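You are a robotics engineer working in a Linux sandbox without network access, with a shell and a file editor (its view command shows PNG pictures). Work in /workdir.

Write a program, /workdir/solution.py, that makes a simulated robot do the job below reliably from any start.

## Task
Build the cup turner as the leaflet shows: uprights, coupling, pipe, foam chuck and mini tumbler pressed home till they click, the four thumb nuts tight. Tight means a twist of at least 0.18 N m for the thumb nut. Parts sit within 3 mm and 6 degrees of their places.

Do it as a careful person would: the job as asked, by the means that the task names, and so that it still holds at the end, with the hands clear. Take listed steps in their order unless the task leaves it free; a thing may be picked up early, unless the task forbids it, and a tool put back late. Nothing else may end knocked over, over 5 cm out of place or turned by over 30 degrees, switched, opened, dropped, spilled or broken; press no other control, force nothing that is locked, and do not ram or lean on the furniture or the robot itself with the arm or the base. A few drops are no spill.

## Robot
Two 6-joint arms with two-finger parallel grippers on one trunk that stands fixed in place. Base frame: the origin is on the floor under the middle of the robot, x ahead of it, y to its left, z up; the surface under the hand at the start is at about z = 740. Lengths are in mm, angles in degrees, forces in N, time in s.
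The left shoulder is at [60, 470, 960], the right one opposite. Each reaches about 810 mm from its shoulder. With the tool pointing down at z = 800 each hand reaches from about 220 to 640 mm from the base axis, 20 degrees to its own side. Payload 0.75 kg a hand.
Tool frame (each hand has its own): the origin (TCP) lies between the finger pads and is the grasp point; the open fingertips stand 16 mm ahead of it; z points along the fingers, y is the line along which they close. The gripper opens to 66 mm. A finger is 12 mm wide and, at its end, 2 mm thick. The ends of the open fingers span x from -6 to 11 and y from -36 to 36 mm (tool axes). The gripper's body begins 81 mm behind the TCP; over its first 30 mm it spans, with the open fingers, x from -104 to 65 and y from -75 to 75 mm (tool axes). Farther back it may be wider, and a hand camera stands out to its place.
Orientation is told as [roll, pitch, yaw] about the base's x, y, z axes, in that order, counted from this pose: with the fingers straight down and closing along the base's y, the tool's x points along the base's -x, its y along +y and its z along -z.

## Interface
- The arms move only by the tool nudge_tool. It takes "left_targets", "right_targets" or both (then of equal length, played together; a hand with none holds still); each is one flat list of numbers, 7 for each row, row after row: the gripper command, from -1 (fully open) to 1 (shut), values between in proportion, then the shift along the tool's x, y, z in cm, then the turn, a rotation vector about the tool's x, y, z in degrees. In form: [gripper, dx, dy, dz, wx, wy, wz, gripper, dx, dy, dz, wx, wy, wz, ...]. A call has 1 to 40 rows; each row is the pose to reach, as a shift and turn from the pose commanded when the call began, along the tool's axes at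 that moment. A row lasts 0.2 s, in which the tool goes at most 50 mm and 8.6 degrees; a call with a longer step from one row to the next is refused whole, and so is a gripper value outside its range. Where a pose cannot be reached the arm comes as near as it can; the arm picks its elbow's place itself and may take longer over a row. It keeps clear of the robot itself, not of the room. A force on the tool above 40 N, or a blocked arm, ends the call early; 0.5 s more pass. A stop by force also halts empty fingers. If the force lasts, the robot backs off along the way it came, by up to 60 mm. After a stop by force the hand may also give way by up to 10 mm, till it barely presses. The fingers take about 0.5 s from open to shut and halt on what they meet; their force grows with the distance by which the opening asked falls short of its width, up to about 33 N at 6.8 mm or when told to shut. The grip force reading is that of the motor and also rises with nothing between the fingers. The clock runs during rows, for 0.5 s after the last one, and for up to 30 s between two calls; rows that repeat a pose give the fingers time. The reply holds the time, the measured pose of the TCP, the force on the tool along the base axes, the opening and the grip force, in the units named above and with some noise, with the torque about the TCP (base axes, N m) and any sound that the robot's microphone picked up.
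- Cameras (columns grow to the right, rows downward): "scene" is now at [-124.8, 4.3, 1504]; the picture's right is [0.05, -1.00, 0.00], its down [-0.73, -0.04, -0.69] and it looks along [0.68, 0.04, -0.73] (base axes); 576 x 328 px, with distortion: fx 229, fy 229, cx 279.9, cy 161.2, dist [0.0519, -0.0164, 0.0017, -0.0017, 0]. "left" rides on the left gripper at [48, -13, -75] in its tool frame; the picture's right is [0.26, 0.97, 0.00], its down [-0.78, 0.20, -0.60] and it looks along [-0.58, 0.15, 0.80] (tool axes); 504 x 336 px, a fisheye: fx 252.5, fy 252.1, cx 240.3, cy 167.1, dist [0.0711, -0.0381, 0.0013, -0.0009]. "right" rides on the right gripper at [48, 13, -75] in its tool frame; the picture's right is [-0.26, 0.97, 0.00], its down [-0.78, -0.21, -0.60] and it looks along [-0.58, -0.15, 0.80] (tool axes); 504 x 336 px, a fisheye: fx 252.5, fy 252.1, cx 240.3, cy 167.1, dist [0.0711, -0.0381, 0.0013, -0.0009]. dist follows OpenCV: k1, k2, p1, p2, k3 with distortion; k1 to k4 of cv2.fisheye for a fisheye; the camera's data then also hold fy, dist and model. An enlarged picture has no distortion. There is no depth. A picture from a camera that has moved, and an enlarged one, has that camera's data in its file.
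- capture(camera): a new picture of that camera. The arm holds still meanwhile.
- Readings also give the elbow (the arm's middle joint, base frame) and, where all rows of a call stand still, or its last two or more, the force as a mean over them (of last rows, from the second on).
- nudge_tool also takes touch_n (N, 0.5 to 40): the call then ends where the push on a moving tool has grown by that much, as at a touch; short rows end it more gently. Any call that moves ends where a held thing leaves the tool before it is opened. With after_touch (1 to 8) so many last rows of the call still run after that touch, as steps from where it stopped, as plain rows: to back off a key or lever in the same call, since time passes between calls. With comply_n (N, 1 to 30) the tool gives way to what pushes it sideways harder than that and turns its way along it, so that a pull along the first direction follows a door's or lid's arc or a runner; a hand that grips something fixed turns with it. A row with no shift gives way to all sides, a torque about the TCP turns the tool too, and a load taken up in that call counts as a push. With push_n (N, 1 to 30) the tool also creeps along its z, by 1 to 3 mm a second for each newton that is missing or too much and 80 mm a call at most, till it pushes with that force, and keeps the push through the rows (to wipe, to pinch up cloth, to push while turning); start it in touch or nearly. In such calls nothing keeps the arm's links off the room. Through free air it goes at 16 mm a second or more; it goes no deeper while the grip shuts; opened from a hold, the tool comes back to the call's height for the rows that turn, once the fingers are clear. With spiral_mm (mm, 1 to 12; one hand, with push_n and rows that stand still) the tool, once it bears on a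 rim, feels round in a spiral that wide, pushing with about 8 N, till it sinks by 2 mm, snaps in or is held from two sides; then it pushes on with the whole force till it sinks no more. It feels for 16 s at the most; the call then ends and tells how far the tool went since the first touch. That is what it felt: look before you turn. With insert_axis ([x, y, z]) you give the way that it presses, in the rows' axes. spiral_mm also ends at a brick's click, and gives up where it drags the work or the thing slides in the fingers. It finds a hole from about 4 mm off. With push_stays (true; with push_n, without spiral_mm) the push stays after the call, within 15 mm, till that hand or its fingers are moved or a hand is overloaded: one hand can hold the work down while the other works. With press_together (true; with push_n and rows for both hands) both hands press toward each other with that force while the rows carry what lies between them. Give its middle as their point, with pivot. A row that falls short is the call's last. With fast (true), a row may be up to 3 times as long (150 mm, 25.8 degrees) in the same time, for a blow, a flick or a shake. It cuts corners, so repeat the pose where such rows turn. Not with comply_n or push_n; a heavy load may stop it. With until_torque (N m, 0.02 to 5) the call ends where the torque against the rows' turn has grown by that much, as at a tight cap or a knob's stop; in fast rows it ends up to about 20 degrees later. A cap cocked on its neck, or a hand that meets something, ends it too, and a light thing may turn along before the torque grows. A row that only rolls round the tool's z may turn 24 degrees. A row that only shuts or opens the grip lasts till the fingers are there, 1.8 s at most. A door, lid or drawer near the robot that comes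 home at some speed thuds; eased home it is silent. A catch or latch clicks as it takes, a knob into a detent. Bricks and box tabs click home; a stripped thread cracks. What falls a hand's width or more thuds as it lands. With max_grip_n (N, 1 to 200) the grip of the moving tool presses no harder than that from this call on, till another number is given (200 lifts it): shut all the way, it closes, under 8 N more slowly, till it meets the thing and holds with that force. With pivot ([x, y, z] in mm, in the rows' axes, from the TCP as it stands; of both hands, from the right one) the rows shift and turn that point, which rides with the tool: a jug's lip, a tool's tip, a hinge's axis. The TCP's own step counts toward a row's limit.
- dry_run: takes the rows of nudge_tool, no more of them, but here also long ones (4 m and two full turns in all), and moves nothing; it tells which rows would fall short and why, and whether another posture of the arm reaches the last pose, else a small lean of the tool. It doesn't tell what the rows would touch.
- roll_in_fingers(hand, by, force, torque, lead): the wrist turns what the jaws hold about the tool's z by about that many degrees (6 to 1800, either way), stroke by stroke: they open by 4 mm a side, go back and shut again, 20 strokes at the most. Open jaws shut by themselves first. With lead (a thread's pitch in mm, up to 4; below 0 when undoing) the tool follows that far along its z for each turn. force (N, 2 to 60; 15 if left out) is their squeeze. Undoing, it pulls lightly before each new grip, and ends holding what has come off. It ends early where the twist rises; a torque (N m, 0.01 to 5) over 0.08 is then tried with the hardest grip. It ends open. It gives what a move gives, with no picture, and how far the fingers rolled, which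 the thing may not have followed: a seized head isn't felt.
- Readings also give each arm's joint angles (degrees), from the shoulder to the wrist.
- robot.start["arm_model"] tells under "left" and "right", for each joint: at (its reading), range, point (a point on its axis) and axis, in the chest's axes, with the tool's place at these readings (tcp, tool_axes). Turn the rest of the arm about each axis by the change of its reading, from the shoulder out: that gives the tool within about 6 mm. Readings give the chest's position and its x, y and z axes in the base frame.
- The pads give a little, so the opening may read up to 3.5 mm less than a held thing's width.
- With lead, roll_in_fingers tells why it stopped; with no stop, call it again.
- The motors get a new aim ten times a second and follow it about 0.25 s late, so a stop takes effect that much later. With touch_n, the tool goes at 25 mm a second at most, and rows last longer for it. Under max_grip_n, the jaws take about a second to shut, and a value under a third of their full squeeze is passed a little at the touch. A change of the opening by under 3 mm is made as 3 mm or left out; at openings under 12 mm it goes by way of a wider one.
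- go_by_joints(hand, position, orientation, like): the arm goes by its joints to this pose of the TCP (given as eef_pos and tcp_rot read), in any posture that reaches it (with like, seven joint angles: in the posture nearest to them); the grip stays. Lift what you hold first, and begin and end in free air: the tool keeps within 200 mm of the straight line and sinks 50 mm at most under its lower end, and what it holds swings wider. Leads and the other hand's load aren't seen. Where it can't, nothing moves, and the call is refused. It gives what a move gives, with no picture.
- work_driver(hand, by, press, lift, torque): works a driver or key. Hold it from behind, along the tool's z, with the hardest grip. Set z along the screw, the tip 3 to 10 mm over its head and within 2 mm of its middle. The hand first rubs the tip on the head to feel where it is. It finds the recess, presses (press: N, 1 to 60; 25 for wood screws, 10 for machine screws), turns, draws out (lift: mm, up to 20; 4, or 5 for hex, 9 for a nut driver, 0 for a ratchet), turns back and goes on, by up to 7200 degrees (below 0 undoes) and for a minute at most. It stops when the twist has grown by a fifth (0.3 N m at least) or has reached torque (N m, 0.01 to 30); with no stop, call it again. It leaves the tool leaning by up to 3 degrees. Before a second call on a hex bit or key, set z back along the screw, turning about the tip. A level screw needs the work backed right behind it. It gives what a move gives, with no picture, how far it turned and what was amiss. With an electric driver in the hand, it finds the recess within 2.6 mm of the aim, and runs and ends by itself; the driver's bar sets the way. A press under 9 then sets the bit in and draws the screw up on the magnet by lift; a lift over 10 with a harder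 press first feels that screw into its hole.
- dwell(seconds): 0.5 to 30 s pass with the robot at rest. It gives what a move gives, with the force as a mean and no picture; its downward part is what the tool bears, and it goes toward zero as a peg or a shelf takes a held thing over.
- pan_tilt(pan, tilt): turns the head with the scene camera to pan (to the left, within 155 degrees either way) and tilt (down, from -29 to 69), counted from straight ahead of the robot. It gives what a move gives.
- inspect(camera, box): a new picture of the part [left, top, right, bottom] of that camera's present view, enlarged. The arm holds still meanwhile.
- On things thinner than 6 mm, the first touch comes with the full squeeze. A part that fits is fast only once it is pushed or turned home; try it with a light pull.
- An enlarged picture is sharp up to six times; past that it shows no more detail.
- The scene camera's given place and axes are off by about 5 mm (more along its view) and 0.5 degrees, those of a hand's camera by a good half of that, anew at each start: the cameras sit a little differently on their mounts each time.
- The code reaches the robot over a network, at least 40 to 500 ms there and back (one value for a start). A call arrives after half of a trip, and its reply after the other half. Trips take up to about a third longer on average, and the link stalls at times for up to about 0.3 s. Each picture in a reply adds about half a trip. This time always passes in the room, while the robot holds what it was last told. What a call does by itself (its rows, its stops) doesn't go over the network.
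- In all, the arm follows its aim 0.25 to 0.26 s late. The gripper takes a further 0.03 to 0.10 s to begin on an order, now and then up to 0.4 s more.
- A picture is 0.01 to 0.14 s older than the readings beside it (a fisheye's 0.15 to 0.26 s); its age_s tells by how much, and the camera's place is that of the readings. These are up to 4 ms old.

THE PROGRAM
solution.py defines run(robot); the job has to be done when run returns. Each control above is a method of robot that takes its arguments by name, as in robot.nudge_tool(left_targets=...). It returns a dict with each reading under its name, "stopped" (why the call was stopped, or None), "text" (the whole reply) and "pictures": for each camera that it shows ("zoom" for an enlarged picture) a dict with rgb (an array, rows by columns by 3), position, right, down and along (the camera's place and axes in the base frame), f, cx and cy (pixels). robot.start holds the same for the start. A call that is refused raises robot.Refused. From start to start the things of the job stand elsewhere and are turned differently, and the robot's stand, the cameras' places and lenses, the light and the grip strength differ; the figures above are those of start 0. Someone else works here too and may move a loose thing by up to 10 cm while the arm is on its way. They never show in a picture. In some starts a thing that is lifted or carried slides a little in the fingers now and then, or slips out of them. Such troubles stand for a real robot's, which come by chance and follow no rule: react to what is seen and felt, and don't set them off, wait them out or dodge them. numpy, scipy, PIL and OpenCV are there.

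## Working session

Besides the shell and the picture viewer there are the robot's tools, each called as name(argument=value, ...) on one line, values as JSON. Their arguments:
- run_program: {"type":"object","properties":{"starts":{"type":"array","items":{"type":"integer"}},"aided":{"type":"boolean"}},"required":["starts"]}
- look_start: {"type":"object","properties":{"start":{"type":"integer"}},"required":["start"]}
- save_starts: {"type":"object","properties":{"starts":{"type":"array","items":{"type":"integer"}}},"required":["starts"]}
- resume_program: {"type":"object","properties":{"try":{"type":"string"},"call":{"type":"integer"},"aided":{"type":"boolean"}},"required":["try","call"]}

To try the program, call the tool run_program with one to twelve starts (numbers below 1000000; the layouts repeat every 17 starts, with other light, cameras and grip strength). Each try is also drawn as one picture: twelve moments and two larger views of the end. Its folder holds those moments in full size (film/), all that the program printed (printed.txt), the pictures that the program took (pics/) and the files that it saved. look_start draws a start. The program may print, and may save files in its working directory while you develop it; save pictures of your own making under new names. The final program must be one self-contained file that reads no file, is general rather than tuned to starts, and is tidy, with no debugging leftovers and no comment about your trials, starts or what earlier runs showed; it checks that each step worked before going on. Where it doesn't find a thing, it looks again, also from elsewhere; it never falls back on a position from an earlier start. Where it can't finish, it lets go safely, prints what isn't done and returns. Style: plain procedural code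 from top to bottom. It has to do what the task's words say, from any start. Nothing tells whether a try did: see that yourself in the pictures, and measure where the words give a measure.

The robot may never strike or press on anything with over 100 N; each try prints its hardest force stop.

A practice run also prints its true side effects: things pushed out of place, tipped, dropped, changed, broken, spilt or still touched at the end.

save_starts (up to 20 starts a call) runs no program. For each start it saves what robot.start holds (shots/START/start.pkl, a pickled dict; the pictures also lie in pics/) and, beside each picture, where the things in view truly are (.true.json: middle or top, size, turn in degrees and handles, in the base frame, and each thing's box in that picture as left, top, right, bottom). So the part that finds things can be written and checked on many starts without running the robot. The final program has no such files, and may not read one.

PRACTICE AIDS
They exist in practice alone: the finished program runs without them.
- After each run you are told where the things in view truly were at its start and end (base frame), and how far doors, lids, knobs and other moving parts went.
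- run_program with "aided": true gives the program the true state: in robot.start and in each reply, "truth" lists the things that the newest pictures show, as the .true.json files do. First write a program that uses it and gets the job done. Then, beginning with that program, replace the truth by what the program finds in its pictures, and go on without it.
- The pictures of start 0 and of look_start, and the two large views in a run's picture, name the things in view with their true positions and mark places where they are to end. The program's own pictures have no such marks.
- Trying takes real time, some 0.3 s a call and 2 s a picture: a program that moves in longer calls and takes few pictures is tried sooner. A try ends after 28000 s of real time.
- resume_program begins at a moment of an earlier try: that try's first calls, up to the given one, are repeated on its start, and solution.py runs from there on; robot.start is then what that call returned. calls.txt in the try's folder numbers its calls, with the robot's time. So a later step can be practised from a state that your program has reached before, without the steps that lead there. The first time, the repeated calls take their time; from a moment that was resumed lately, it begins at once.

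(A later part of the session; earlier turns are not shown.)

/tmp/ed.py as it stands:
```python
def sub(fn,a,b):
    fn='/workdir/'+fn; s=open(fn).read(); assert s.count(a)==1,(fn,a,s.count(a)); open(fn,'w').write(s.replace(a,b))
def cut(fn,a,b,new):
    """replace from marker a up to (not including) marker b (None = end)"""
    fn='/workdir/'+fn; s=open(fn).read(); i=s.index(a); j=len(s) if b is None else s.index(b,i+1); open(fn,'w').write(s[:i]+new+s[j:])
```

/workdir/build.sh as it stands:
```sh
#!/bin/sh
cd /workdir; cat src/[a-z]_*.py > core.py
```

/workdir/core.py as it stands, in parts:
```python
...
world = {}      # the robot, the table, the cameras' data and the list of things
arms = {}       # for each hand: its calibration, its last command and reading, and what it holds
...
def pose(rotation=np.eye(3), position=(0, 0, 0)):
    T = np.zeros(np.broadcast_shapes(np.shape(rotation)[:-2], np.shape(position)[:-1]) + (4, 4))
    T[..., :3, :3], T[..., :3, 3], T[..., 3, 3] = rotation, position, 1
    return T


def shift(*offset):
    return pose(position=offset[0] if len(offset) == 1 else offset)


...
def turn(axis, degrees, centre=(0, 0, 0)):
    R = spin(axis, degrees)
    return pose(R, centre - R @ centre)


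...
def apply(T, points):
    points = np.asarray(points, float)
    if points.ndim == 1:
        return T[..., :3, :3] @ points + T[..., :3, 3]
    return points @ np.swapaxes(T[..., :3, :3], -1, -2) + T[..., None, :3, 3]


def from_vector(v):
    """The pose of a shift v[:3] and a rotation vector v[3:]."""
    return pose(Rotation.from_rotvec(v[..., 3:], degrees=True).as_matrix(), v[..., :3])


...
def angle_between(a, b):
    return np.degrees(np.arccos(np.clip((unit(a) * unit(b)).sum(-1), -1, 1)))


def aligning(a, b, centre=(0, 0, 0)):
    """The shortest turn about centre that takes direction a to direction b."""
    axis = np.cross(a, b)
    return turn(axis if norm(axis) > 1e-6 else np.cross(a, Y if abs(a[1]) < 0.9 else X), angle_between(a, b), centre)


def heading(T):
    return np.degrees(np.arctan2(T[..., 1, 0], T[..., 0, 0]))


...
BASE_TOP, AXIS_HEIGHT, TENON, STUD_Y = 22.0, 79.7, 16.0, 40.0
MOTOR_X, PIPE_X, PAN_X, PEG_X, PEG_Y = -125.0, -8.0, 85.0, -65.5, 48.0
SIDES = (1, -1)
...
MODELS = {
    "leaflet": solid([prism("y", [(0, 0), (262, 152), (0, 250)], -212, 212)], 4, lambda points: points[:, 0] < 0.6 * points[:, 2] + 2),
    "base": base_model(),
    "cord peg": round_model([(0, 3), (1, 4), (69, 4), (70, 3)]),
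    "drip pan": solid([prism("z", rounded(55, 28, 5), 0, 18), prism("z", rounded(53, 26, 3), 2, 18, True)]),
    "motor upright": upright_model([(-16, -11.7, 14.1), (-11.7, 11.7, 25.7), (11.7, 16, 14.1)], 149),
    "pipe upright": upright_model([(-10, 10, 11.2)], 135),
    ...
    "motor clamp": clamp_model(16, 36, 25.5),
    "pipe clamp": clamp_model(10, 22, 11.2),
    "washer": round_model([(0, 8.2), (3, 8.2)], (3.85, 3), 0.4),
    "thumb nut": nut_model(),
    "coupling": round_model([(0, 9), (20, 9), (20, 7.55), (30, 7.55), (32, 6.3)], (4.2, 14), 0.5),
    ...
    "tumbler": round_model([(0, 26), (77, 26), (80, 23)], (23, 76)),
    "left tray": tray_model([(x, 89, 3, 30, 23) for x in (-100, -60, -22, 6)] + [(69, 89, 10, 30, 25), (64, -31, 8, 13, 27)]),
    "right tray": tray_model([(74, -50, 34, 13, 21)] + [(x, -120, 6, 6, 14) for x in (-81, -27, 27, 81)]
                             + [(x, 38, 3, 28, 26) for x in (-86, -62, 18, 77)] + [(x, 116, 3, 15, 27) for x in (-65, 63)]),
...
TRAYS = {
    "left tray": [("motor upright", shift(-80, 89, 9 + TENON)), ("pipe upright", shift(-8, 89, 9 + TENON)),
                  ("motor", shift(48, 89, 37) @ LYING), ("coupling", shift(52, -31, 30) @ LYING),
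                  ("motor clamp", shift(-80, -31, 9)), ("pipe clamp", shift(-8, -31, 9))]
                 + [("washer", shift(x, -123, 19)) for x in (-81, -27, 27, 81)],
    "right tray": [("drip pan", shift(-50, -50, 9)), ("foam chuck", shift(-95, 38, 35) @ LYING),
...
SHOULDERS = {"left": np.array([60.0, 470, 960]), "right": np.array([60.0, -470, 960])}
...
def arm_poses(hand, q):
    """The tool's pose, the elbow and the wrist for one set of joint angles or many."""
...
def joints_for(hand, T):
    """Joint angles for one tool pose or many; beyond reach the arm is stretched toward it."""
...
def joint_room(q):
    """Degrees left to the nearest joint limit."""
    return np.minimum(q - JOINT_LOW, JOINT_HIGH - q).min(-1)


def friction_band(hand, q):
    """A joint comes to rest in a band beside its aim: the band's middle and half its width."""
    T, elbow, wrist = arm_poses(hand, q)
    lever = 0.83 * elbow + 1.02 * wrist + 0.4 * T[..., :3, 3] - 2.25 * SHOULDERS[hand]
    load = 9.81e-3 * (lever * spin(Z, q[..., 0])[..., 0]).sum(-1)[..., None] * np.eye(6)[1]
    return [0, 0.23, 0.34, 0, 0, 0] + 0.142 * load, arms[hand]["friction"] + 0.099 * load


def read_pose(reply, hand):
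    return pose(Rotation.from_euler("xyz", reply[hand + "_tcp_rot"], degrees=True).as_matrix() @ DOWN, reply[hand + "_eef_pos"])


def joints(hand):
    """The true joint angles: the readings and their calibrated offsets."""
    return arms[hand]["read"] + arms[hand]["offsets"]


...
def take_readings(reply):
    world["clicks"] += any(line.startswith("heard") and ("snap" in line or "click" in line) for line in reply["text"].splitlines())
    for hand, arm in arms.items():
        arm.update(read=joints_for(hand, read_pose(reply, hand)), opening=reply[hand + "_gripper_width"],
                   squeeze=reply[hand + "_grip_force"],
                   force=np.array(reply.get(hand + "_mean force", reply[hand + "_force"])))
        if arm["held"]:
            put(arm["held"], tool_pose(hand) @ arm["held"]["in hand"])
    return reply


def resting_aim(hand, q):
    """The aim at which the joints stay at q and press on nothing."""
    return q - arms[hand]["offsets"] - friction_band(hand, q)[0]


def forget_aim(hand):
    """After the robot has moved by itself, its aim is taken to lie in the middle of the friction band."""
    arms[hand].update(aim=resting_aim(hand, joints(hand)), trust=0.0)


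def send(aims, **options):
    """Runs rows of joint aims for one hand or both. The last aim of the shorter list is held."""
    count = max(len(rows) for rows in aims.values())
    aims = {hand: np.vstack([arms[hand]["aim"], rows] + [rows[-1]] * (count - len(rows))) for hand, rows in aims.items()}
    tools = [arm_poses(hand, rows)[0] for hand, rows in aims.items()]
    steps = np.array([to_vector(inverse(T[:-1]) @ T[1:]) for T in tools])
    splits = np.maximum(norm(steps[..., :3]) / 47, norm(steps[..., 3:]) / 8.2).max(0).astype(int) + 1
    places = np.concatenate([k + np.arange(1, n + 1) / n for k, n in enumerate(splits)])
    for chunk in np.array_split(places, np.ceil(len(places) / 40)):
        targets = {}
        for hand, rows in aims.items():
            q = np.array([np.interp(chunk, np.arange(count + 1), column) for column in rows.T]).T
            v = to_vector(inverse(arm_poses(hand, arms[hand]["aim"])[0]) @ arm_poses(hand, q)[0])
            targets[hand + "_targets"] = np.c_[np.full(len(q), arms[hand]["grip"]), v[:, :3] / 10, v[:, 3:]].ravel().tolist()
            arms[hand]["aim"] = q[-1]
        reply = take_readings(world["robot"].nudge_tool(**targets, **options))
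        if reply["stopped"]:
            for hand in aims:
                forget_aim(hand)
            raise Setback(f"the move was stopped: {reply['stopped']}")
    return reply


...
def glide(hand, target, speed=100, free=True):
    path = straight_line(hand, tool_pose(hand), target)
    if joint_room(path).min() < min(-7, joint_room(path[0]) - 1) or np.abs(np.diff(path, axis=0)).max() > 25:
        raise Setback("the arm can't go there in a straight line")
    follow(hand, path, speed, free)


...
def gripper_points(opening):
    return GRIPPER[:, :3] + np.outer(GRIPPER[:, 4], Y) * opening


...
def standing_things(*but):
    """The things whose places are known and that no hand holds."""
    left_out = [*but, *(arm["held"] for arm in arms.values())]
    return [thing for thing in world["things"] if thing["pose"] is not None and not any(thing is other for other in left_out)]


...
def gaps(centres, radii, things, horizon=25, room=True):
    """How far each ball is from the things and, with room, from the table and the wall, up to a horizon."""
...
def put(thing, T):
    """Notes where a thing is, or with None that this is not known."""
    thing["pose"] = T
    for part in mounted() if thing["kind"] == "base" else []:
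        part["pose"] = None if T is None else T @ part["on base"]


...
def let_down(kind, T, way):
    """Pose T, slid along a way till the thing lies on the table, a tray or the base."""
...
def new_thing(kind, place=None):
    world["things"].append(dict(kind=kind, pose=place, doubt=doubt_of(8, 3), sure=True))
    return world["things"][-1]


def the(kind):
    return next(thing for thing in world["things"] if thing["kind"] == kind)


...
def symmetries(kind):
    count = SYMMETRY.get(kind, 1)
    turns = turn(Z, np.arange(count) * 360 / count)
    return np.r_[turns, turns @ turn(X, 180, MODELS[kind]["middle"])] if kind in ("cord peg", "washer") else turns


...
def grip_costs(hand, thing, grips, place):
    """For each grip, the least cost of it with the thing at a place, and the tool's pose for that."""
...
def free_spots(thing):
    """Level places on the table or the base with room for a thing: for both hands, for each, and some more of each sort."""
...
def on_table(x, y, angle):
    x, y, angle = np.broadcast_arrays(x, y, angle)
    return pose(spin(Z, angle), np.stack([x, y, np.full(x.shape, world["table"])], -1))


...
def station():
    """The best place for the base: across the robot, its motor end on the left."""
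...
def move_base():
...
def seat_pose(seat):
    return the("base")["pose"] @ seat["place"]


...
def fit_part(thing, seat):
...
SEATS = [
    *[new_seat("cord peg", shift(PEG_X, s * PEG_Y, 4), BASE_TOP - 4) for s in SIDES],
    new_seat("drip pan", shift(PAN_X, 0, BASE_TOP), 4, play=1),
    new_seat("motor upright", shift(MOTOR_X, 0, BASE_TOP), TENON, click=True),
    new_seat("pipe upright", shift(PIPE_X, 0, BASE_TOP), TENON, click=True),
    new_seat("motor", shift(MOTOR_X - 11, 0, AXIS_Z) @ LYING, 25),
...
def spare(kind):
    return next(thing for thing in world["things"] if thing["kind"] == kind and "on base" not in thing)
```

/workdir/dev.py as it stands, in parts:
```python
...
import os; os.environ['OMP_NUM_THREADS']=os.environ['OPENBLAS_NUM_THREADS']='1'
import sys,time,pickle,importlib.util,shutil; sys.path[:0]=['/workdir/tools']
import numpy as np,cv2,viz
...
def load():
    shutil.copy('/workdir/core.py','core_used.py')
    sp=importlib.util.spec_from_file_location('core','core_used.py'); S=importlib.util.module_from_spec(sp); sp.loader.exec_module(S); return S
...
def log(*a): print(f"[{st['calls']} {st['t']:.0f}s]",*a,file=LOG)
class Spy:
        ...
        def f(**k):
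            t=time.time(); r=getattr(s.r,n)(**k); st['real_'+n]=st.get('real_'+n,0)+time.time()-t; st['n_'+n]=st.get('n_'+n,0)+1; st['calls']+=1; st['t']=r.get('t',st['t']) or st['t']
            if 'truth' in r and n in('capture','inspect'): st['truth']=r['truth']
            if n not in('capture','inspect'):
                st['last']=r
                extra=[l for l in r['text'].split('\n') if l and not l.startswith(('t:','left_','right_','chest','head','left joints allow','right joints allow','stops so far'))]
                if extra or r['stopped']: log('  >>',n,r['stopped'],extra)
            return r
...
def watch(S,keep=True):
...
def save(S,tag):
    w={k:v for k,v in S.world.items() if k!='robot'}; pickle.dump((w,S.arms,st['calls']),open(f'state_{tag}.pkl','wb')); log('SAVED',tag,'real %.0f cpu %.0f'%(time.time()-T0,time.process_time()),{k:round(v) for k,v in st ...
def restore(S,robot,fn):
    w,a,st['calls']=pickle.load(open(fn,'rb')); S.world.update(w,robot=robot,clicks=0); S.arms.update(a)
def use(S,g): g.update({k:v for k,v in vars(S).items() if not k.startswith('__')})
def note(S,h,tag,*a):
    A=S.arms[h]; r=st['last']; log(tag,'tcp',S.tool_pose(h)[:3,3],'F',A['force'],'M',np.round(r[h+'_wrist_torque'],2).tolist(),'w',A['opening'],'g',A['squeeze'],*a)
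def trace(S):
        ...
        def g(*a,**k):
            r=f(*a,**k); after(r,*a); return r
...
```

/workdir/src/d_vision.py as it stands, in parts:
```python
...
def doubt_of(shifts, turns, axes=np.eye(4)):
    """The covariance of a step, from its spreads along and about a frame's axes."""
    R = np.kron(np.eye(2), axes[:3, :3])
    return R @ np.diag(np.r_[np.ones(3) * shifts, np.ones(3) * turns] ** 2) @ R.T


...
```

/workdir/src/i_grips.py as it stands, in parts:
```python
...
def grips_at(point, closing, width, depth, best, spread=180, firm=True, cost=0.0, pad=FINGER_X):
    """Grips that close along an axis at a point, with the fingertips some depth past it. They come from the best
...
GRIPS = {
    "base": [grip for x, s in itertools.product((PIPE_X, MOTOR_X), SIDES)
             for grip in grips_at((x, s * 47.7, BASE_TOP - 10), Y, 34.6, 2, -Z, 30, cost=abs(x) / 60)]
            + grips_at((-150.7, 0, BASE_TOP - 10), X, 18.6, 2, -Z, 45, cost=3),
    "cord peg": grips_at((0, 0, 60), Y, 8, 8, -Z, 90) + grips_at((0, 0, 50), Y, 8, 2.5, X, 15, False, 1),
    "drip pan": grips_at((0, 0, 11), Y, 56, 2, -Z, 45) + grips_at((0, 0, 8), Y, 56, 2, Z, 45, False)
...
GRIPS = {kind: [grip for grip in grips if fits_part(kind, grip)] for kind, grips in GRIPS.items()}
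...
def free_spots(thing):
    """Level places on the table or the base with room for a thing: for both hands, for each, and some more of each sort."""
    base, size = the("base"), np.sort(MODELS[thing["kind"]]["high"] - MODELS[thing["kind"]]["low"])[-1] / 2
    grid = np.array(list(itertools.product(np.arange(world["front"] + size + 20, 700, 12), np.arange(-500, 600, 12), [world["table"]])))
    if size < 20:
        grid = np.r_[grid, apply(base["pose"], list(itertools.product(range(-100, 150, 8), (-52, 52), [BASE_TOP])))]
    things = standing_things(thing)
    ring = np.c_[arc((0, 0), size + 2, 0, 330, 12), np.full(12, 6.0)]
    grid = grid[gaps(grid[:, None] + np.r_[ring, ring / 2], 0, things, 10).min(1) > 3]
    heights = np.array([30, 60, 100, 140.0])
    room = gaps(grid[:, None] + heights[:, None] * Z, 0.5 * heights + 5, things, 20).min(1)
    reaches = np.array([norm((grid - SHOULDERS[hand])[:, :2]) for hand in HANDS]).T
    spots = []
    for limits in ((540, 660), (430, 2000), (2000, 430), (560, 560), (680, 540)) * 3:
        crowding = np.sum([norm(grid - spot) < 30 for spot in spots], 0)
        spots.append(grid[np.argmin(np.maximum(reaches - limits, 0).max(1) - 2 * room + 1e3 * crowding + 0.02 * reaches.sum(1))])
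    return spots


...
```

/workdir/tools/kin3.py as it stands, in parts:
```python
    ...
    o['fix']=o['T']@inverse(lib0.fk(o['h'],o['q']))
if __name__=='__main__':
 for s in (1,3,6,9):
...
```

```bash
cd /workdir; cat > tools/fake.py <<'EOF'
"""kinematic dry run of the whole job on all layouts: fake.py layouts..."""
import sys; sys.path.insert(0,'/workdir')
import dev, core as S, numpy as np, time, traceback
from scipy.spatial.transform import Rotation
OFF={0:(-12,10),1:(0,0),2:(-11,2),3:(0,-50),4:(46,-86),5:(100,50),6:(0,-44),7:(100,-100),8:(50,0),9:(0,-50),10:(0,0),11:(100,50),12:(50,-50),13:(150,50),14:(50,-150),15:(0,0),16:(50,-90)}
BASE={0:(481,73,-114),1:(459,58,15),2:(455,74,14),3:(449,-3,-13),4:(539,2,104),5:(532,120,-91),6:(462,27,-154),7:(527,-2,63),8:(483,56,-151),9:(481,89,-15),10:(468,58,163),11:(578,138,147),12:(502,38,-119),13:(591,186,148),14:(562,-108,-90),15:(449,60,146),16:(451,-10,-110)}
class R:
    class Refused(Exception): pass
    def __init__(s):
        s.cmd={h:S.pose(S.DOWN,[220,.85*S.SHOULDERS[h][1],1100]) for h in S.HANDS}; s.w=dict.fromkeys(S.HANDS,66.); s.t=0; s.width=dict.fromkeys(S.HANDS,0); s.n=0; s.pics=0
    def reply(s):
        r=dict(text='',stopped=None,t=s.t)
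        for h in S.HANDS:
            q=S.joints_for(h,s.cmd[h]); T=S.arm_poses(h,q+S.friction_band(h,q)[0])[0]
            r.update({h+'_eef_pos':T[:3,3],h+'_tcp_rot':Rotation.from_matrix(T[:3,:3]@S.DOWN).as_euler('xyz',degrees=True),h+'_gripper_width':s.w[h],h+'_grip_force':30,h+'_force':[0,0,0],h+'_wrist_torque':np.zeros(3)})
        return r
    def nudge_tool(s,**k):
        for h in S.HANDS:
            if h+'_targets' in k:
                a=np.reshape(k[h+'_targets'],(-1,7)); n=len(a); s.cmd[h]=s.cmd[h]@S.from_vector(np.r_[a[-1,1:4]*10,a[-1,4:]]); s.w[h]=33*(1-a[-1,0])
                if a[-1,0]==1: s.w[h]=s.width[h]
        s.t+=.2*n+1; s.n+=1; return s.reply()
def setup(L,disorder=True):
    dx,dy=OFF[L]; r=R(); S.world.clear(); S.world.update(robot=r,table=740.,front=250.+dx,wall=409+dy+340.,things=[],clicks=0)
    for h in S.HANDS: S.arms[h]=dict(offsets=np.zeros(6),friction=np.zeros(6)+.03,grip=-1.,held=None,mount=S.pose(np.array([[.26*(1 if h=='left' else -1),.97,0],[-.78,.2*(1 if h=='left' else -1),-.6],[-.58,.15*(1 if h=='left' else -1),.8]]).T,[48,-13 if h=='left' else 13,-75]))
    S.take_readings(r.reply())
    for h in S.HANDS: S.forget_aim(h)
    S.new_thing('base',S.on_table(*BASE[L])); S.new_thing('leaflet',S.on_table(665+dx,170+dy,0))
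    for k,y in (('left tray',409),('right tray',-258)):
        T=S.on_table(443+dx,y+dy,-90); S.new_thing(k,T)
        for kind,p in S.TRAYS[k]: S.new_thing(kind,T@p)
    def lay(th,x,y,up,a):
        m=S.MODELS[th['kind']]; th['pose']=None; th['pose']=S.let_down(th['kind'],S.shift(x,y,800)@S.turn(S.Z,a)@S.aligning(np.array(up,float),S.Z)@S.shift(-m['middle']),-S.Z)
    nuts=[t for t in S.world['things'] if t['kind']=='thumb nut']
    if disorder:
        if L in (0,3,9,10,12,16): lay(nuts[0],306+dx,-135+dy,(0,.81,.59),40*L)
        if L in (13,15): lay(nuts[1],300+dx,-215+dy,(0,0,-1),40*L)
        if L in (7,8): lay(S.the('motor upright'),640+dx,500+dy,(1,0,0),40*L)
        if L==14: lay(S.the('pipe clamp'),300+dx,420+dy,(1,0,0),10)
    return r
def stub():
    def snap(c,p): S.world['robot'].t+=1; S.world['robot'].pics+=1; return dict(camera=np.eye(4),name=c)
    S.snap=snap; S.aimed_at=lambda v,*a:v
    S.fit_near=lambda v,m,T,d:dict(pose=T,score=.8,doubt=S.doubt_of(.3,.3),surprise=0)
    tk=S.take
    def take(h,th,g,T): S.world['robot'].width[h]=g['width']; tk(h,th,g,T)
    S.take=take
    S.press_home=lambda *a:S.world.update(clicks=1)
    S.push_aim=lambda h,p,f:S.resting_aim(h,S.joints(h))
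    S.friction_band=lambda h,q:(0*q,0*q)
    if hasattr(S,'screw_on'): S.screw_on=lambda h,seat,goal,lead:S.glide(h,goal)
    pl=S.plan
    def plan(th,seat):
        r=pl(th,seat); h,g,p,T=r; legs.append(h[0].upper()+('>' if S.arms[h]['held'] is th else '<')+('seat' if p is seat else 'air' if 'divide' in p else 'stop' if 'cost' in p else '')+'%.0f'%S.angle_between(T[:3,2],-S.Z)); return r
    S.plan=plan
legs=[]
if __name__=='__main__':
    stub()
    for L in map(int,sys.argv[1:]):
        r=setup(L); t0=time.process_time(); out=[]
        try:
            S.move_base(); out.append('base %s %.0fs'%(S.the('base')['pose'][:2,3].round(),r.t))
            for seat in S.SEATS:
                legs.clear(); S.fit_part(S.spare(seat['kind']),seat); out.append(seat['kind']+' '+' '.join(legs))
        except S.Setback as e: out.append(f'FAILED {legs} {e} '+' '.join(f.name for f in traceback.extract_tb(e.__traceback__)))
        print(L,'t %.0f calls %d pics %d cpu %.0f'%(r.t,r.n,r.pics,time.process_time()-t0),' | '.join(out),flush=True)
EOF
python3 tools/fake.py 0 1 13 & python3 tools/fake.py 7 14 5; wait
```

```text
Traceback (most recent call last):
  File "/workdir/tools/fake.py", line 64, in <module>
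    legs.clear(); S.fit_part(S.spare(seat['kind']),seat); out.append(seat['kind']+' '+' '.join(legs))
                  ~~~~~~~~~~^^^^^^^^^^^^^^^^^^^^^^^^^^^^
  File "/workdir/core.py", line 1717, in fit_part
    hand, tool = bring(thing, {"pose": seat_pose(seat), "way out": way_out, "hands": HANDS})
                 ~~~~~^^^^^^^^^^^^^^^^^^^^^^^^^^^^^^^^^^^^^^^^^^^^^^^^^^^^^^^^^^^^^^^^^^^^^^
  File "/workdir/core.py", line 1487, in bring
    hand, grip, place, tool = plan(thing, seat)
                              ~~~~^^^^^^^^^^^^^
  File "/workdir/tools/fake.py", line 54, in plan
    r=pl(th,seat); h,g,p,T=r; legs.append(h[0].upper()+('>' if S.arms[h]['held'] is th else '<')+('seat' if p is seat else 'air' if 'divide' in p else 'stop' if 'cost' in p else '')+'%.0f'%S.angle_between(T[:3,2],-S.Z)); return r
  File "/workdir/core.py", line 1343, in plan
    for lot in itertools.chain([[here, seat]], stopovers(thing)):
               ~~~~~~~~~~~~~~~^^^^^^^^^^^^^^^^^^^^^^^^^^^^^^^^^^
  File "/workdir/core.py", line 1326, in stopovers
    spots = free_spots(thing)
  File "/workdir/core.py", line 1316, in free_spots
    spots.append(grid[np.argmin(np.maximum(reaches - limits, 0).max(1) - 2 * room + 1e3 * crowding + 0.02 * reaches.sum(1))])
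                      ~~~~~~~~~^^^^^^^^^^^^^^^^^^^^^^^^^^^^^^^^^^^^^^^^^^^^^^^^^^^^^^^^^^^^^^^^^^^^^^^^^^^^^^^^^^^^^^^^^^^^
ValueError: attempt to get argmin of an empty sequence
Traceback (most recent call last):
  File "/workdir/tools/fake.py", line 64, in <module>
    legs.clear(); S.fit_part(S.spare(seat['kind']),seat); out.append(seat['kind']+' '+' '.join(legs))
                  ~~~~~~~~~~^^^^^^^^^^^^^^^^^^^^^^^^^^^^
  File "/workdir/core.py", line 1717, in fit_part
    hand, tool = bring(thing, {"pose": seat_pose(seat), "way out": way_out, "hands": HANDS})
                 ~~~~~^^^^^^^^^^^^^^^^^^^^^^^^^^^^^^^^^^^^^^^^^^^^^^^^^^^^^^^^^^^^^^^^^^^^^^
  File "/workdir/core.py", line 1487, in bring
    hand, grip, place, tool = plan(thing, seat)
                              ~~~~^^^^^^^^^^^^^
  File "/workdir/tools/fake.py", line 54, in plan
    r=pl(th,seat); h,g,p,T=r; legs.append(h[0].upper()+('>' if S.arms[h]['held'] is th else '<')+('seat' if p is seat else 'air' if 'divide' in p else 'stop' if 'cost' in p else '')+'%.0f'%S.angle_between(T[:3,2],-S.Z)); return r
  File "/workdir/core.py", line 1343, in plan
    for lot in itertools.chain([[here, seat]], stopovers(thing)):
               ~~~~~~~~~~~~~~~^^^^^^^^^^^^^^^^^^^^^^^^^^^^^^^^^^
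  File "/workdir/core.py", line 1326, in stopovers
    spots = free_spots(thing)
  File "/workdir/core.py", line 1316, in free_spots
    spots.append(grid[np.argmin(np.maximum(reaches - limits, 0).max(1) - 2 * room + 1e3 * crowding + 0.02 * reaches.sum(1))])
                      ~~~~~~~~~^^^^^^^^^^^^^^^^^^^^^^^^^^^^^^^^^^^^^^^^^^^^^^^^^^^^^^^^^^^^^^^^^^^^^^^^^^^^^^^^^^^^^^^^^^^^
ValueError: attempt to get argmin of an empty sequence
```

```bash
cd /workdir; python3 - <<'EOF'
import sys; sys.path.insert(0,'/tmp')
from ed import *
sub('src/i_grips.py','''    spots = []
    for limits in ((540, 660), (430, 2000), (2000, 430), (560, 560), (680, 540)) * 3:''','''    spots = []
    for limits in ((540, 660), (430, 2000), (2000, 430), (560, 560), (680, 540)) * 3 * bool(len(grid)):''')
EOF
./build.sh; python3 tools/fake.py 0 1 13 & python3 tools/fake.py 7 14 5; wait
```

```text
7 t 137 calls 57 pics 18 cpu 5 base [416. -68.] 39s | cord peg R<15 R>seat15 | cord peg R<0 R>seat0 | drip pan R<0 R>seat0 | FAILED [] no grip on the motor upright leads to its place <module> fit_part bring plan plan
14 t 127 calls 64 pics 16 cpu 4 FAILED [] the base could not be brought within reach <module> move_base
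0 t 342 calls 140 pics 46 cpu 10 base [304.  52.] 20s | cord peg R<30 R>seat30 | cord peg R<15 R>seat15 | drip pan R<0 R>seat0 | motor upright L<0 L>seat0 | pipe upright L<0 L>seat0 | motor L<0 L>seat0 | motor clamp L<0 L>seat0 | washer L<0 L>seat0 | washer L<0 L>seat0 | FAILED [] no grip on the thumb nut leads to its place <module> fit_part bring plan plan
1 t 343 calls 140 pics 46 cpu 9 base [316.  40.] 21s | cord peg R<30 R>seat30 | cord peg R<15 R>seat15 | drip pan R<0 R>seat0 | motor upright L<0 L>seat0 | pipe upright L<0 L>seat0 | motor L<0 L>seat0 | motor clamp L<0 L>seat0 | washer L<0 L>seat0 | washer L<0 L>seat0 | FAILED [] no grip on the thumb nut leads to its place <module> fit_part bring plan plan
13 t 0 calls 0 pics 0 cpu 0 FAILED [] no hand reaches the base <module> move_base
5 t 386 calls 150 pics 48 cpu 12 base [416. 124.] 19s | cord peg R<0 R>air90 L<air90 L>seat0 | cord peg R<60 R>seat60 | drip pan R<15 R>seat15 | motor upright L<0 L>seat0 | pipe upright L<15 L>seat15 | motor L<15 L>seat0 | motor clamp L<0 L>seat0 | washer L<0 L>seat0 | washer L<0 L>seat0 | FAILED [] no grip on the thumb nut leads to its place <module> fit_part bring plan plan
```

```bash
cd /workdir; python3 - <<'EOF'
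import json,glob
for s in range(17):
    seen={}
    for x in glob.glob(f'/workdir/shots/{s}/pics/*.true.json'):
        d=json.load(open(x))
        for t in (d if isinstance(d,list) else d.get('things',[])):
            seen[(t['name'],tuple(t['centre']))]=t
    print(s,[(k[0][:9],*map(int,k[1]),int(t['yaw']),t['tilt']) for k,t in seen.items() if (k[0]=='thumb nut' and (t['tilt']>3 or k[1][2]<758)) or (k[0]=='motor upright' and s in (7,8,10,14)) or ('clamp' in k[0] and t['tilt']>3)])
EOF
cat > /tmp/d.py <<'EOF'
import sys; sys.path.insert(0,'/workdir/tools')
from fake import *
stub(); r=setup(13); base=S.the('base')
print(len(S.GRIPS['base']),{k:(len(v),sum(g['firm'] for g in v)) for k,v in S.GRIPS.items()})
for g in S.GRIPS['base'][:20]:
    T=base['pose']@g['tool']; q=S.joints_for('left',T); print(T[:3,3],T[:3,2].round(2).tolist(),q,S.joint_room(q))
EOF
python3 /tmp/d.py
```

```text
0 [('motor cla', 390, 530, 764, -31, 7), ('thumb nut', 306, -130, 749, 86, 11)]
1 [('thumb nut', 309, -161, 757, 130, 0), ('thumb nut', 307, -220, 757, -91, 0)]
2 [('thumb nut', 335, -234, 759, -80, 27)]
3 [('thumb nut', 342, -374, 757, -37, 0)]
4 []
5 [('thumb nut', 411, -100, 757, -148, 0), ('thumb nut', 455, -316, 749, -82, 11)]
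6 [('thumb nut', 373, -182, 757, 52, 0), ('thumb nut', 353, -243, 758, -169, 6), ('thumb nut', 361, -346, 757, -19, 0)]
7 [('motor upr', 641, 524, 756, -130, 90), ('thumb nut', 402, -237, 757, -40, 0), ('thumb nut', 442, -321, 759, -162, 22), ('thumb nut', 398, -372, 757, 3, 0), ('thumb nut', 396, -474, 749, -177, 11)]
8 [('motor cla', 439, 528, 764, 140, 7), ('motor upr', 578, 612, 756, 88, 90), ('thumb nut', 343, -192, 749, 31, 11), ('thumb nut', 361, -247, 757, 134, 0), ('thumb nut', 392, -302, 759, -89, 26)]
9 [('motor cla', 428, 477, 764, -29, 7), ('thumb nut', 317, -182, 751, -63, 46), ('thumb nut', 313, -269, 753, 61, 64), ('thumb nut', 303, -352, 754, -15, 90)]
10 [('motor upr', 594, 492, 823, 55, 0), ('thumb nut', 285, -179, 754, -41, 90), ('thumb nut', 361, -290, 757, 71, 0), ('thumb nut', 291, -370, 749, -85, 11)]
11 [('motor cla', 540, 575, 764, -20, 7), ('thumb nut', 465, -85, 757, -114, 0), ('thumb nut', 410, -212, 757, -85, 0)]
12 [('motor cla', 446, 462, 764, 41, 7), ('thumb nut', 390, -176, 749, -105, 10), ('thumb nut', 345, -250, 754, -110, 90), ('thumb nut', 327, -418, 749, 70, 12)]
13 [('thumb nut', 473, -58, 748, 154, 180), ('thumb nut', 410, -157, 748, 0, 180), ('thumb nut', 460, -286, 757, 151, 0)]
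14 [('motor cla', 457, 385, 764, -141, 7), ('pipe clam', 318, 304, 750, -1, 90), ('motor upr', 644, 353, 823, 11, 0), ('thumb nut', 363, -287, 749, -59, 11), ('thumb nut', 372, -443, 758, -134, 11)]
15 [('thumb nut', 360, -132, 750, -104, 25), ('thumb nut', 365, -328, 759, 162, 27)]
16 [('motor cla', 440, 431, 764, 11, 7), ('thumb nut', 347, -225, 749, -71, 10), ('thumb nut', 387, -284, 757, 117, 0)]
18 {'base': (18, 18), 'cord peg': (32, 26), 'drip pan': (54, 14), 'motor upright': (57, 6), 'pipe upright': (67, 14), 'motor': (62, 14), 'motor clamp': (130, 18), 'pipe clamp': (142, 18), 'washer': (8, 8), 'thumb nut': (50, 2), 'coupling': (76, 28), 'pipe': (39, 39), 'foam chuck': (62, 14), 'tumbler': (124, 28)}
[570.  142.9 766. ] [0.0, 0.0, -1.0] [-32.7  77.3  12.9   0.   89.7 179.3] -15.322998868787522
[575.1 139.7 766. ] [0.0, 0.0, -1.0] [-32.7  78.1  11.3  -0.   90.5  -0.7] -15.14695366387815
[620.5 223.8 766. ] [0.0, 0.0, -1.0] [ -23.7   78.1   11.3   -0.    90.5 -171.7] -15.147264991125681
[625.6 220.6 766. ] [0.0, 0.0, -1.0] [-23.8  78.2  11.3   0.   90.5   8.2] -15.152478919232493
[669.2  80.9 766. ] [0.0, 0.0, -1.0] [-32.6  78.2  11.3   0.   90.5 179.4] -15.432575917331917
[674.3  77.7 766. ] [0.0, 0.0, -1.0] [-32.6  78.2  11.3  -0.   90.5  -0.6] -15.234129490289959
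[719.7 161.8 766. ] [0.0, 0.0, -1.0] [ -25.    78.2   11.3   -0.    90.5 -173. ] -15.233710766085366
[724.8 158.6 766. ] [0.0, 0.0, -1.0] [-25.1  78.2  11.3   0.   90.5   6.9] -15.237413108525331
[716.5 102.4 765.6] [0.26, 0.42, -0.87] [-36.8  80.3  11.3  29.9  91.  -95. ] -17.311075769875032
[713.7  98.  762.6] [0.26, 0.42, -0.87] [-37.2  80.5  11.3  29.9  91.   84.5] -17.537651400580287
[718.4 105.5 766.3] [0.14, 0.22, -0.97] [-32.9  78.7  11.3  15.   90.2 -90.9] -15.744085074001475
[715.3 100.6 764.7] [0.14, 0.22, -0.97] [-33.3  78.9  11.3  15.   90.2  88.7] -15.862439024631499
[720.4 108.7 766. ] [0.0, 0.0, -1.0] [-28.7  78.2  11.3  -0.   90.4 -86.7] -15.24861988634295
[717.2 103.6 766. ] [0.0, 0.0, -1.0] [-29.1  78.2  11.3   0.   90.4  92.9] -15.248430273902741
[722.3 111.7 764.7] [-0.14, -0.22, -0.97] [-24.5  78.9  11.3 -14.9  91.8 -82.7] -15.861016529670763
[719.2 106.8 766.3] [-0.14, -0.22, -0.97] [-24.9  78.7  11.3 -14.9  91.8  96.8] -15.743683043142752
[723.9 114.3 762.6] [-0.26, -0.42, -0.87] [-20.7  80.5  11.3 -29.4  94.  -79.3] -17.509524538403795
[721.1 109.9 765.6] [-0.26, -0.42, -0.87] [-21.1  80.3  11.3 -29.5  94.  100.3] -17.28751229574614
```

```bash
cd /workdir; python3 - <<'EOF'
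import sys; sys.path.insert(0,'/tmp')
from ed import *
cut('src/i_grips.py','    "base": [grip','    "cord peg"','''    "base": [grip for x, s, (beside, deep) in itertools.product((PIPE_X, MOTOR_X), SIDES, ((0, 11), (-4, 7), (4, 7)))
             for grip in grips_at((x + beside, s * 47.7, BASE_TOP - deep), Y, 34.6, 0, -Z, 45, cost=abs(x) / 60 + abs(beside) / 2)]
            + grips_at((-150.7, 0, BASE_TOP - 10), X, 18.6, 2, -Z, 45, cost=3),
''')
sub('tools/fake.py',"lay(S.the('motor upright'),640+dx,500+dy,(1,0,0),40*L)","lay(S.the('motor upright'),*{7:(641,524,(1,0,0),-130),8:(578,612,(1,0,0),88)}[L])\n        if L in (10,14): lay(S.the('motor upright'),*{10:(594,492,(0,0,1),55),14:(644,353,(0,0,1),11)}[L])")
sub('tools/fake.py',"300+dx,420+dy,(1,0,0),10)","318,304,(1,0,0),0)")
EOF
./build.sh; cat > /tmp/d.py <<'EOF'
import sys; sys.path.insert(0,'/workdir/tools')
from fake import *
stub(); print(len(S.GRIPS['base']))
rc=S.reachable_count
fo=S.follow
lg=S.let_go
def let_go(h): print('   ',h,S.the('base')['pose'][:2,3],round(S.heading(S.the('base')['pose'])),end=''); lg(h)
S.let_go=let_go
for L in range(17):
    r=setup(L); print(L,BASE[L],S.station()[:2,3],end='')
    try: S.move_base()
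    except S.Setback as e: print(e,end='')
    print(' t',round(r.t))
EOF
time python3 /tmp/d.py
```

```text
58
0 (481, 73, -114) [304.  52.]    left [304.  52.] -90 t 20
1 (459, 58, 15) [316.  40.]    left [316.  40.] -90 t 21
2 (455, 74, 14) [305.  34.]    left [305.  34.] -90 t 22
3 (449, -3, -13) [316.  40.]    right [316.  40.] -90 t 22
4 (539, 2, 104) [362.  34.]    right [412.   4.] 151    left [362.  34.] -90 t 50
5 (532, 120, -91) [416. 124.]    left [416. 124.] -90 t 19
6 (462, 27, -154) [316.  40.]    left [316.  40.] -90 t 22
7 (527, -2, 63) [416. -68.]    right [466. -38.] -49    right [416. -68.] -90 t 39
8 (483, 56, -151) [366.  76.]    left [366.  76.] -90 t 22
9 (481, 89, -15) [316.  40.]    left [316.  40.] -90 t 20
10 (468, 58, 163) [316.  40.]    left [316.  40.] -90 t 24
11 (578, 138, 147) [416. 124.]    left [416. 124.] -90 t 22
12 (502, 38, -119) [366.  70.]    left [366.  70.] -90 t 19
13 (591, 186, 148) [466. 172.]    left [466. 172.] -90 t 23
14 (562, -108, -90) [366. -92.]    right [366. -92.] -90 t 20
15 (449, 60, 146) [316.  40.]    left [316.  40.] -90 t 21
16 (451, -10, -110) [366.  28.]    left [366.  28.] -90 t 19
real	0m19.411s
user	0m19.309s
sys	0m0.100s
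```

```bash
cd /workdir; cat > /tmp/d.py <<'EOF'
import sys; sys.path.insert(0,'/workdir/tools')
from fake import *
stub()
r=setup(1); S.put(S.the('base'),S.station())
def mount(seat):
    th=S.spare(seat['kind']); th['on base']=seat['place']; S.put(S.the('base'),S.the('base')['pose'])
for seat in S.SEATS[:9]: mount(seat)
seat=S.SEATS[9]; th=S.spare('thumb nut'); G=S.GRIPS['thumb nut']; firm=[g for g in G if g['firm']]
pl={'pose':S.seat_pose(seat),'way out':30*S.Z}
print(S.grip_costs('left',th,firm,pl)[0], S.grip_costs('right',th,G,{'pose':th['pose'],'way out':25*S.Z})[0])
for T in pl['pose']@S.symmetries('thumb nut')@firm[0]['tool']:
    c=S.apply(T,S.gripper_points(42)); g=S.gaps(c,S.GRIPPER[:,3],S.standing_things(th),20)/S.LEEWAY; print(S.joints_for('left',T),g.min(),S.GRIPPER[g.argmin()])
print(S.free_spots(th))
EOF
time python3 /tmp/d.py
```

```text
[1.9 1.9] [1.9 1.9 inf inf inf inf inf inf inf inf inf inf inf inf inf inf inf inf 3.8 3.6 2.9 2.8 2.3 2.2 1.9 1.9 2.2 2.3 2.8 2.9 3.6 3.8 inf inf inf inf inf inf inf inf inf inf
 inf inf inf inf inf inf inf inf]
[-45.9  18.3  95.8   0.   65.9  44.1] 1.8018018018018018 [   0.    0. -200.   42.    0.]
[-45.9  18.3  95.8  -0.   65.9 -15.9] 1.8018018018018018 [   0.    0. -200.   42.    0.]
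[-45.9  18.3  95.8  -0.   65.9 -75.9] 1.8018018018018018 [   0.    0. -200.   42.    0.]
[ -45.9   18.3   95.8   -0.    65.9 -135.9] 1.8018018018018018 [   0.    0. -200.   42.    0.]
[-45.9  18.3  95.8   0.   65.9 164.1] 1.8018018018018018 [   0.    0. -200.   42.    0.]
[-45.9  18.3  95.8   0.   65.9 104.1] 1.8018018018018018 [   0.    0. -200.   42.    0.]
[]
real	0m1.315s
user	0m1.246s
sys	0m0.068s
```

```bash
cd /workdir; python3 - <<'EOF'
import sys; sys.path.insert(0,'/tmp')
from ed import *
sub('src/i_grips.py','np.r_[ring, ring / 2]','np.r_[ring, ring * [0.5, 0.5, 1]]')
EOF
./build.sh; python3 tools/fake.py 0 13 8 & python3 tools/fake.py 7 14 5; wait
```

```text
7 t 422 calls 167 pics 52 cpu 19 base [416. -68.] 39s | cord peg R<15 R>seat15 | cord peg R<0 R>seat0 | drip pan R<0 R>seat0 | motor upright L<0 L>stop0 L<45 L>stop45 L<0 L>seat0 | pipe upright L<30 L>seat30 | motor L<15 L>seat0 | motor clamp L<0 L>seat0 | washer L<0 L>seat0 | washer L<0 L>seat0 | FAILED [] no grip on the thumb nut leads to its place <module> fit_part bring plan plan
0 t 900 calls 365 pics 102 cpu 30 base [304.  52.] 20s | cord peg R<30 R>seat30 | cord peg R<15 R>seat15 | drip pan R<0 R>seat0 | motor upright L<0 L>seat0 | pipe upright L<0 L>seat0 | motor L<0 L>seat0 | motor clamp L<0 L>seat0 | washer L<0 L>seat0 | washer L<0 L>seat0 | thumb nut R<24 R>stop45 L<0 L>seat0 | thumb nut R<45 R>stop45 L<0 L>seat0 | coupling L<15 L>seat15 | pipe R<0 R>seat0 | pipe clamp L<0 L>seat0 | washer L<0 L>seat0 | washer L<0 L>seat0 | thumb nut R<45 R>stop45 L<0 L>seat0 | thumb nut R<0 R>seat0 | foam chuck R<0 R>seat0 | tumbler R<0 R>seat0
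13 t 155 calls 54 pics 14 cpu 15 base [466. 172.] 23s | cord peg R<0 R>air90 L<air90 L>seat0 | cord peg R<0 R>air90 L<air90 L>seat0 | FAILED [] no grip on the drip pan leads to its place <module> fit_part bring plan plan
14 t 655 calls 259 pics 76 cpu 31 base [366. -92.] 20s | cord peg R<0 R>seat0 | cord peg R<0 R>seat0 | drip pan R<0 R>seat0 | motor upright L<45 L>seat45 | pipe upright L<30 L>seat30 | motor L<15 L>seat0 | motor clamp L<0 L>seat0 | washer L<0 L>seat0 | washer L<0 L>seat0 | thumb nut R<30 R>stop30 L<30 L>stop30 L<0 L>seat0 | thumb nut R<0 R>seat0 | coupling L<15 L>seat33 | pipe R<15 R>seat0 | pipe clamp L<30 L>stop60 L<45 L>seat45 | FAILED [] no grip on the washer leads to its place <module> fit_part bring plan plan
5 t 958 calls 387 pics 106 cpu 29 base [416. 124.] 19s | cord peg R<0 R>air90 L<air90 L>seat0 | cord peg R<60 R>seat60 | drip pan R<15 R>seat15 | motor upright L<0 L>seat0 | pipe upright L<15 L>seat15 | motor L<15 L>seat0 | motor clamp L<0 L>seat0 | washer L<0 L>seat0 | washer L<0 L>seat0 | thumb nut R<0 R>stop0 L<0 L>seat0 | thumb nut R<0 R>stop0 L<0 L>seat0 | coupling L<15 L>seat15 | pipe R<21 R>seat21 | pipe clamp L<0 L>seat0 | washer L<0 L>seat0 | washer L<0 L>seat0 | thumb nut R<0 R>stop0 L<0 L>seat0 | thumb nut R<0 R>stop0 L<0 L>seat0 | foam chuck R<21 R>seat21 | tumbler R<21 R>seat21
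8 t 1056 calls 427 pics 114 cpu 38 base [366.  76.] 22s | cord peg R<45 R>seat45 | cord peg R<30 R>seat30 | drip pan R<0 R>seat0 | motor upright L<30 L>stop60 L<0 L>seat0 | pipe upright L<0 L>seat0 | motor L<0 L>seat0 | motor clamp L<0 L>seat0 | washer L<0 L>seat0 | washer L<0 L>seat0 | thumb nut R<0 R>stop0 L<15 L>stop15 L<0 L>seat0 | thumb nut R<0 R>stop0 L<15 L>stop15 L<0 L>seat0 | coupling L<15 L>seat15 | pipe R<21 R>seat15 | pipe clamp L<0 L>seat0 | washer L<0 L>seat0 | washer L<0 L>seat0 | thumb nut R<0 R>stop0 L<15 L>stop15 L<0 L>seat0 | thumb nut R<0 R>stop0 L<15 L>stop15 L<0 L>seat0 | foam chuck R<15 R>seat15 | tumbler R<0 R>seat0
```

```bash
cd /workdir; cat > solution.py <<'EOF'
import sys; sys.path.insert(0,'/workdir')
import dev,pickle,traceback; from dev import log,np
def run(robot):
    S=dev.load(); dev.watch(S); dev.trace(S); robot=dev.Spy(robot); dev.restore(S,robot,'/workdir/runs/017_start0/state_in.pkl'); dev.use(S,globals())
    the('motor upright')['on base']=SEATS[3]['place']; put(the('base'),the('base')['pose'])
    the('pipe upright')['pose']=the('pipe upright')['pose']@shift(0,0,-4.5)
    log(list(robot.start.keys()))
    try:
        for k in (4,5,6,7,8):
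            seat=SEATS[k]; log('=====',seat['kind']); S.fit_part(spare(seat['kind']),seat); dev.save(S,str(k))
    except Exception: log(traceback.format_exc()); dev.save(S,'fail')
EOF
```

```text
(no output)
```

resume_program(try="runs/017_start0", call=170)

```text
start 0: the program ran to its end; ended at 561 s after 113 calls; force stops 0; side effects: none; picture: runs/018_start0/film.png
truly, at the start (base frame, mm): turner base middle [481.0, 73.0, 753.0], turned -114.0 degrees; motor clamp middle [390.0, 530.0, 764.0], turned -31.0 degrees; thick washer middle [308.0, 497.0, 760.0], turned 91.0 degrees; thick washer middle [309.0, 443.0, 760.0], turned 91.0 degrees; pipe clamp middle [401.0, 426.0, 760.0], turned -89.0 degrees; thick washer middle [310.0, 389.0, 760.0], turned 91.0 degrees; thick washer middle [311.0, 335.0, 760.0], turned 91.0 degrees; gear motor middle [523.0, 351.0, 777.0], turned -180.0 degrees; drip pan middle [406.0, -212.0, 758.0], turned -95.0 degrees; cord peg middle [396.0, -317.0, 786.0], turned 85.0 degrees; cord peg middle [393.0, -353.0, 786.0], turned 85.0 degrees; motor upright middle [520.0, 500.0, 823.0], turned -89.0 degrees; thumb nut middle [340.0, -174.0, 762.0], turned 85.0 degrees; thumb nut middle [306.0, -130.0, 749.0], turned 86.0 degrees; pipe upright middle [521.0, 428.0, 816.0], turned -89.0 degrees; thumb nut middle [330.0, -282.0, 762.0], turned 85.0 degrees
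truly, at the end (base frame, mm): turner base middle [328.0, 99.0, 753.0], turned -90.0 degrees; motor clamp middle [329.0, 224.0, 859.0], turned -90.0 degrees; thick washer middle [308.0, 497.0, 760.0], turned 91.0 degrees; thick washer middle [309.0, 443.0, 760.0], turned 91.0 degrees; pipe clamp middle [401.0, 426.0, 760.0], turned -89.0 degrees; thick washer middle [310.0, 389.0, 760.0], turned 91.0 degrees; thick washer middle [311.0, 335.0, 760.0], turned 91.0 degrees; gear motor middle [328.0, 214.0, 841.0], turned 108.0 degrees; drip pan middle [406.0, -212.0, 758.0], turned -95.0 degrees; cord peg middle [396.0, -317.0, 786.0], turned 85.0 degrees; cord peg middle [393.0, -353.0, 786.0], turned 85.0 degrees; motor upright middle [328.0, 224.0, 820.0], turned -90.0 degrees; thumb nut middle [340.0, -174.0, 762.0], turned 85.0 degrees; thumb nut middle [306.0, -130.0, 749.0], turned 86.0 degrees; pipe upright middle [328.0, 107.0, 813.0], turned -90.0 degrees; thumb nut middle [330.0, -282.0, 762.0], turned 85.0 degrees
```

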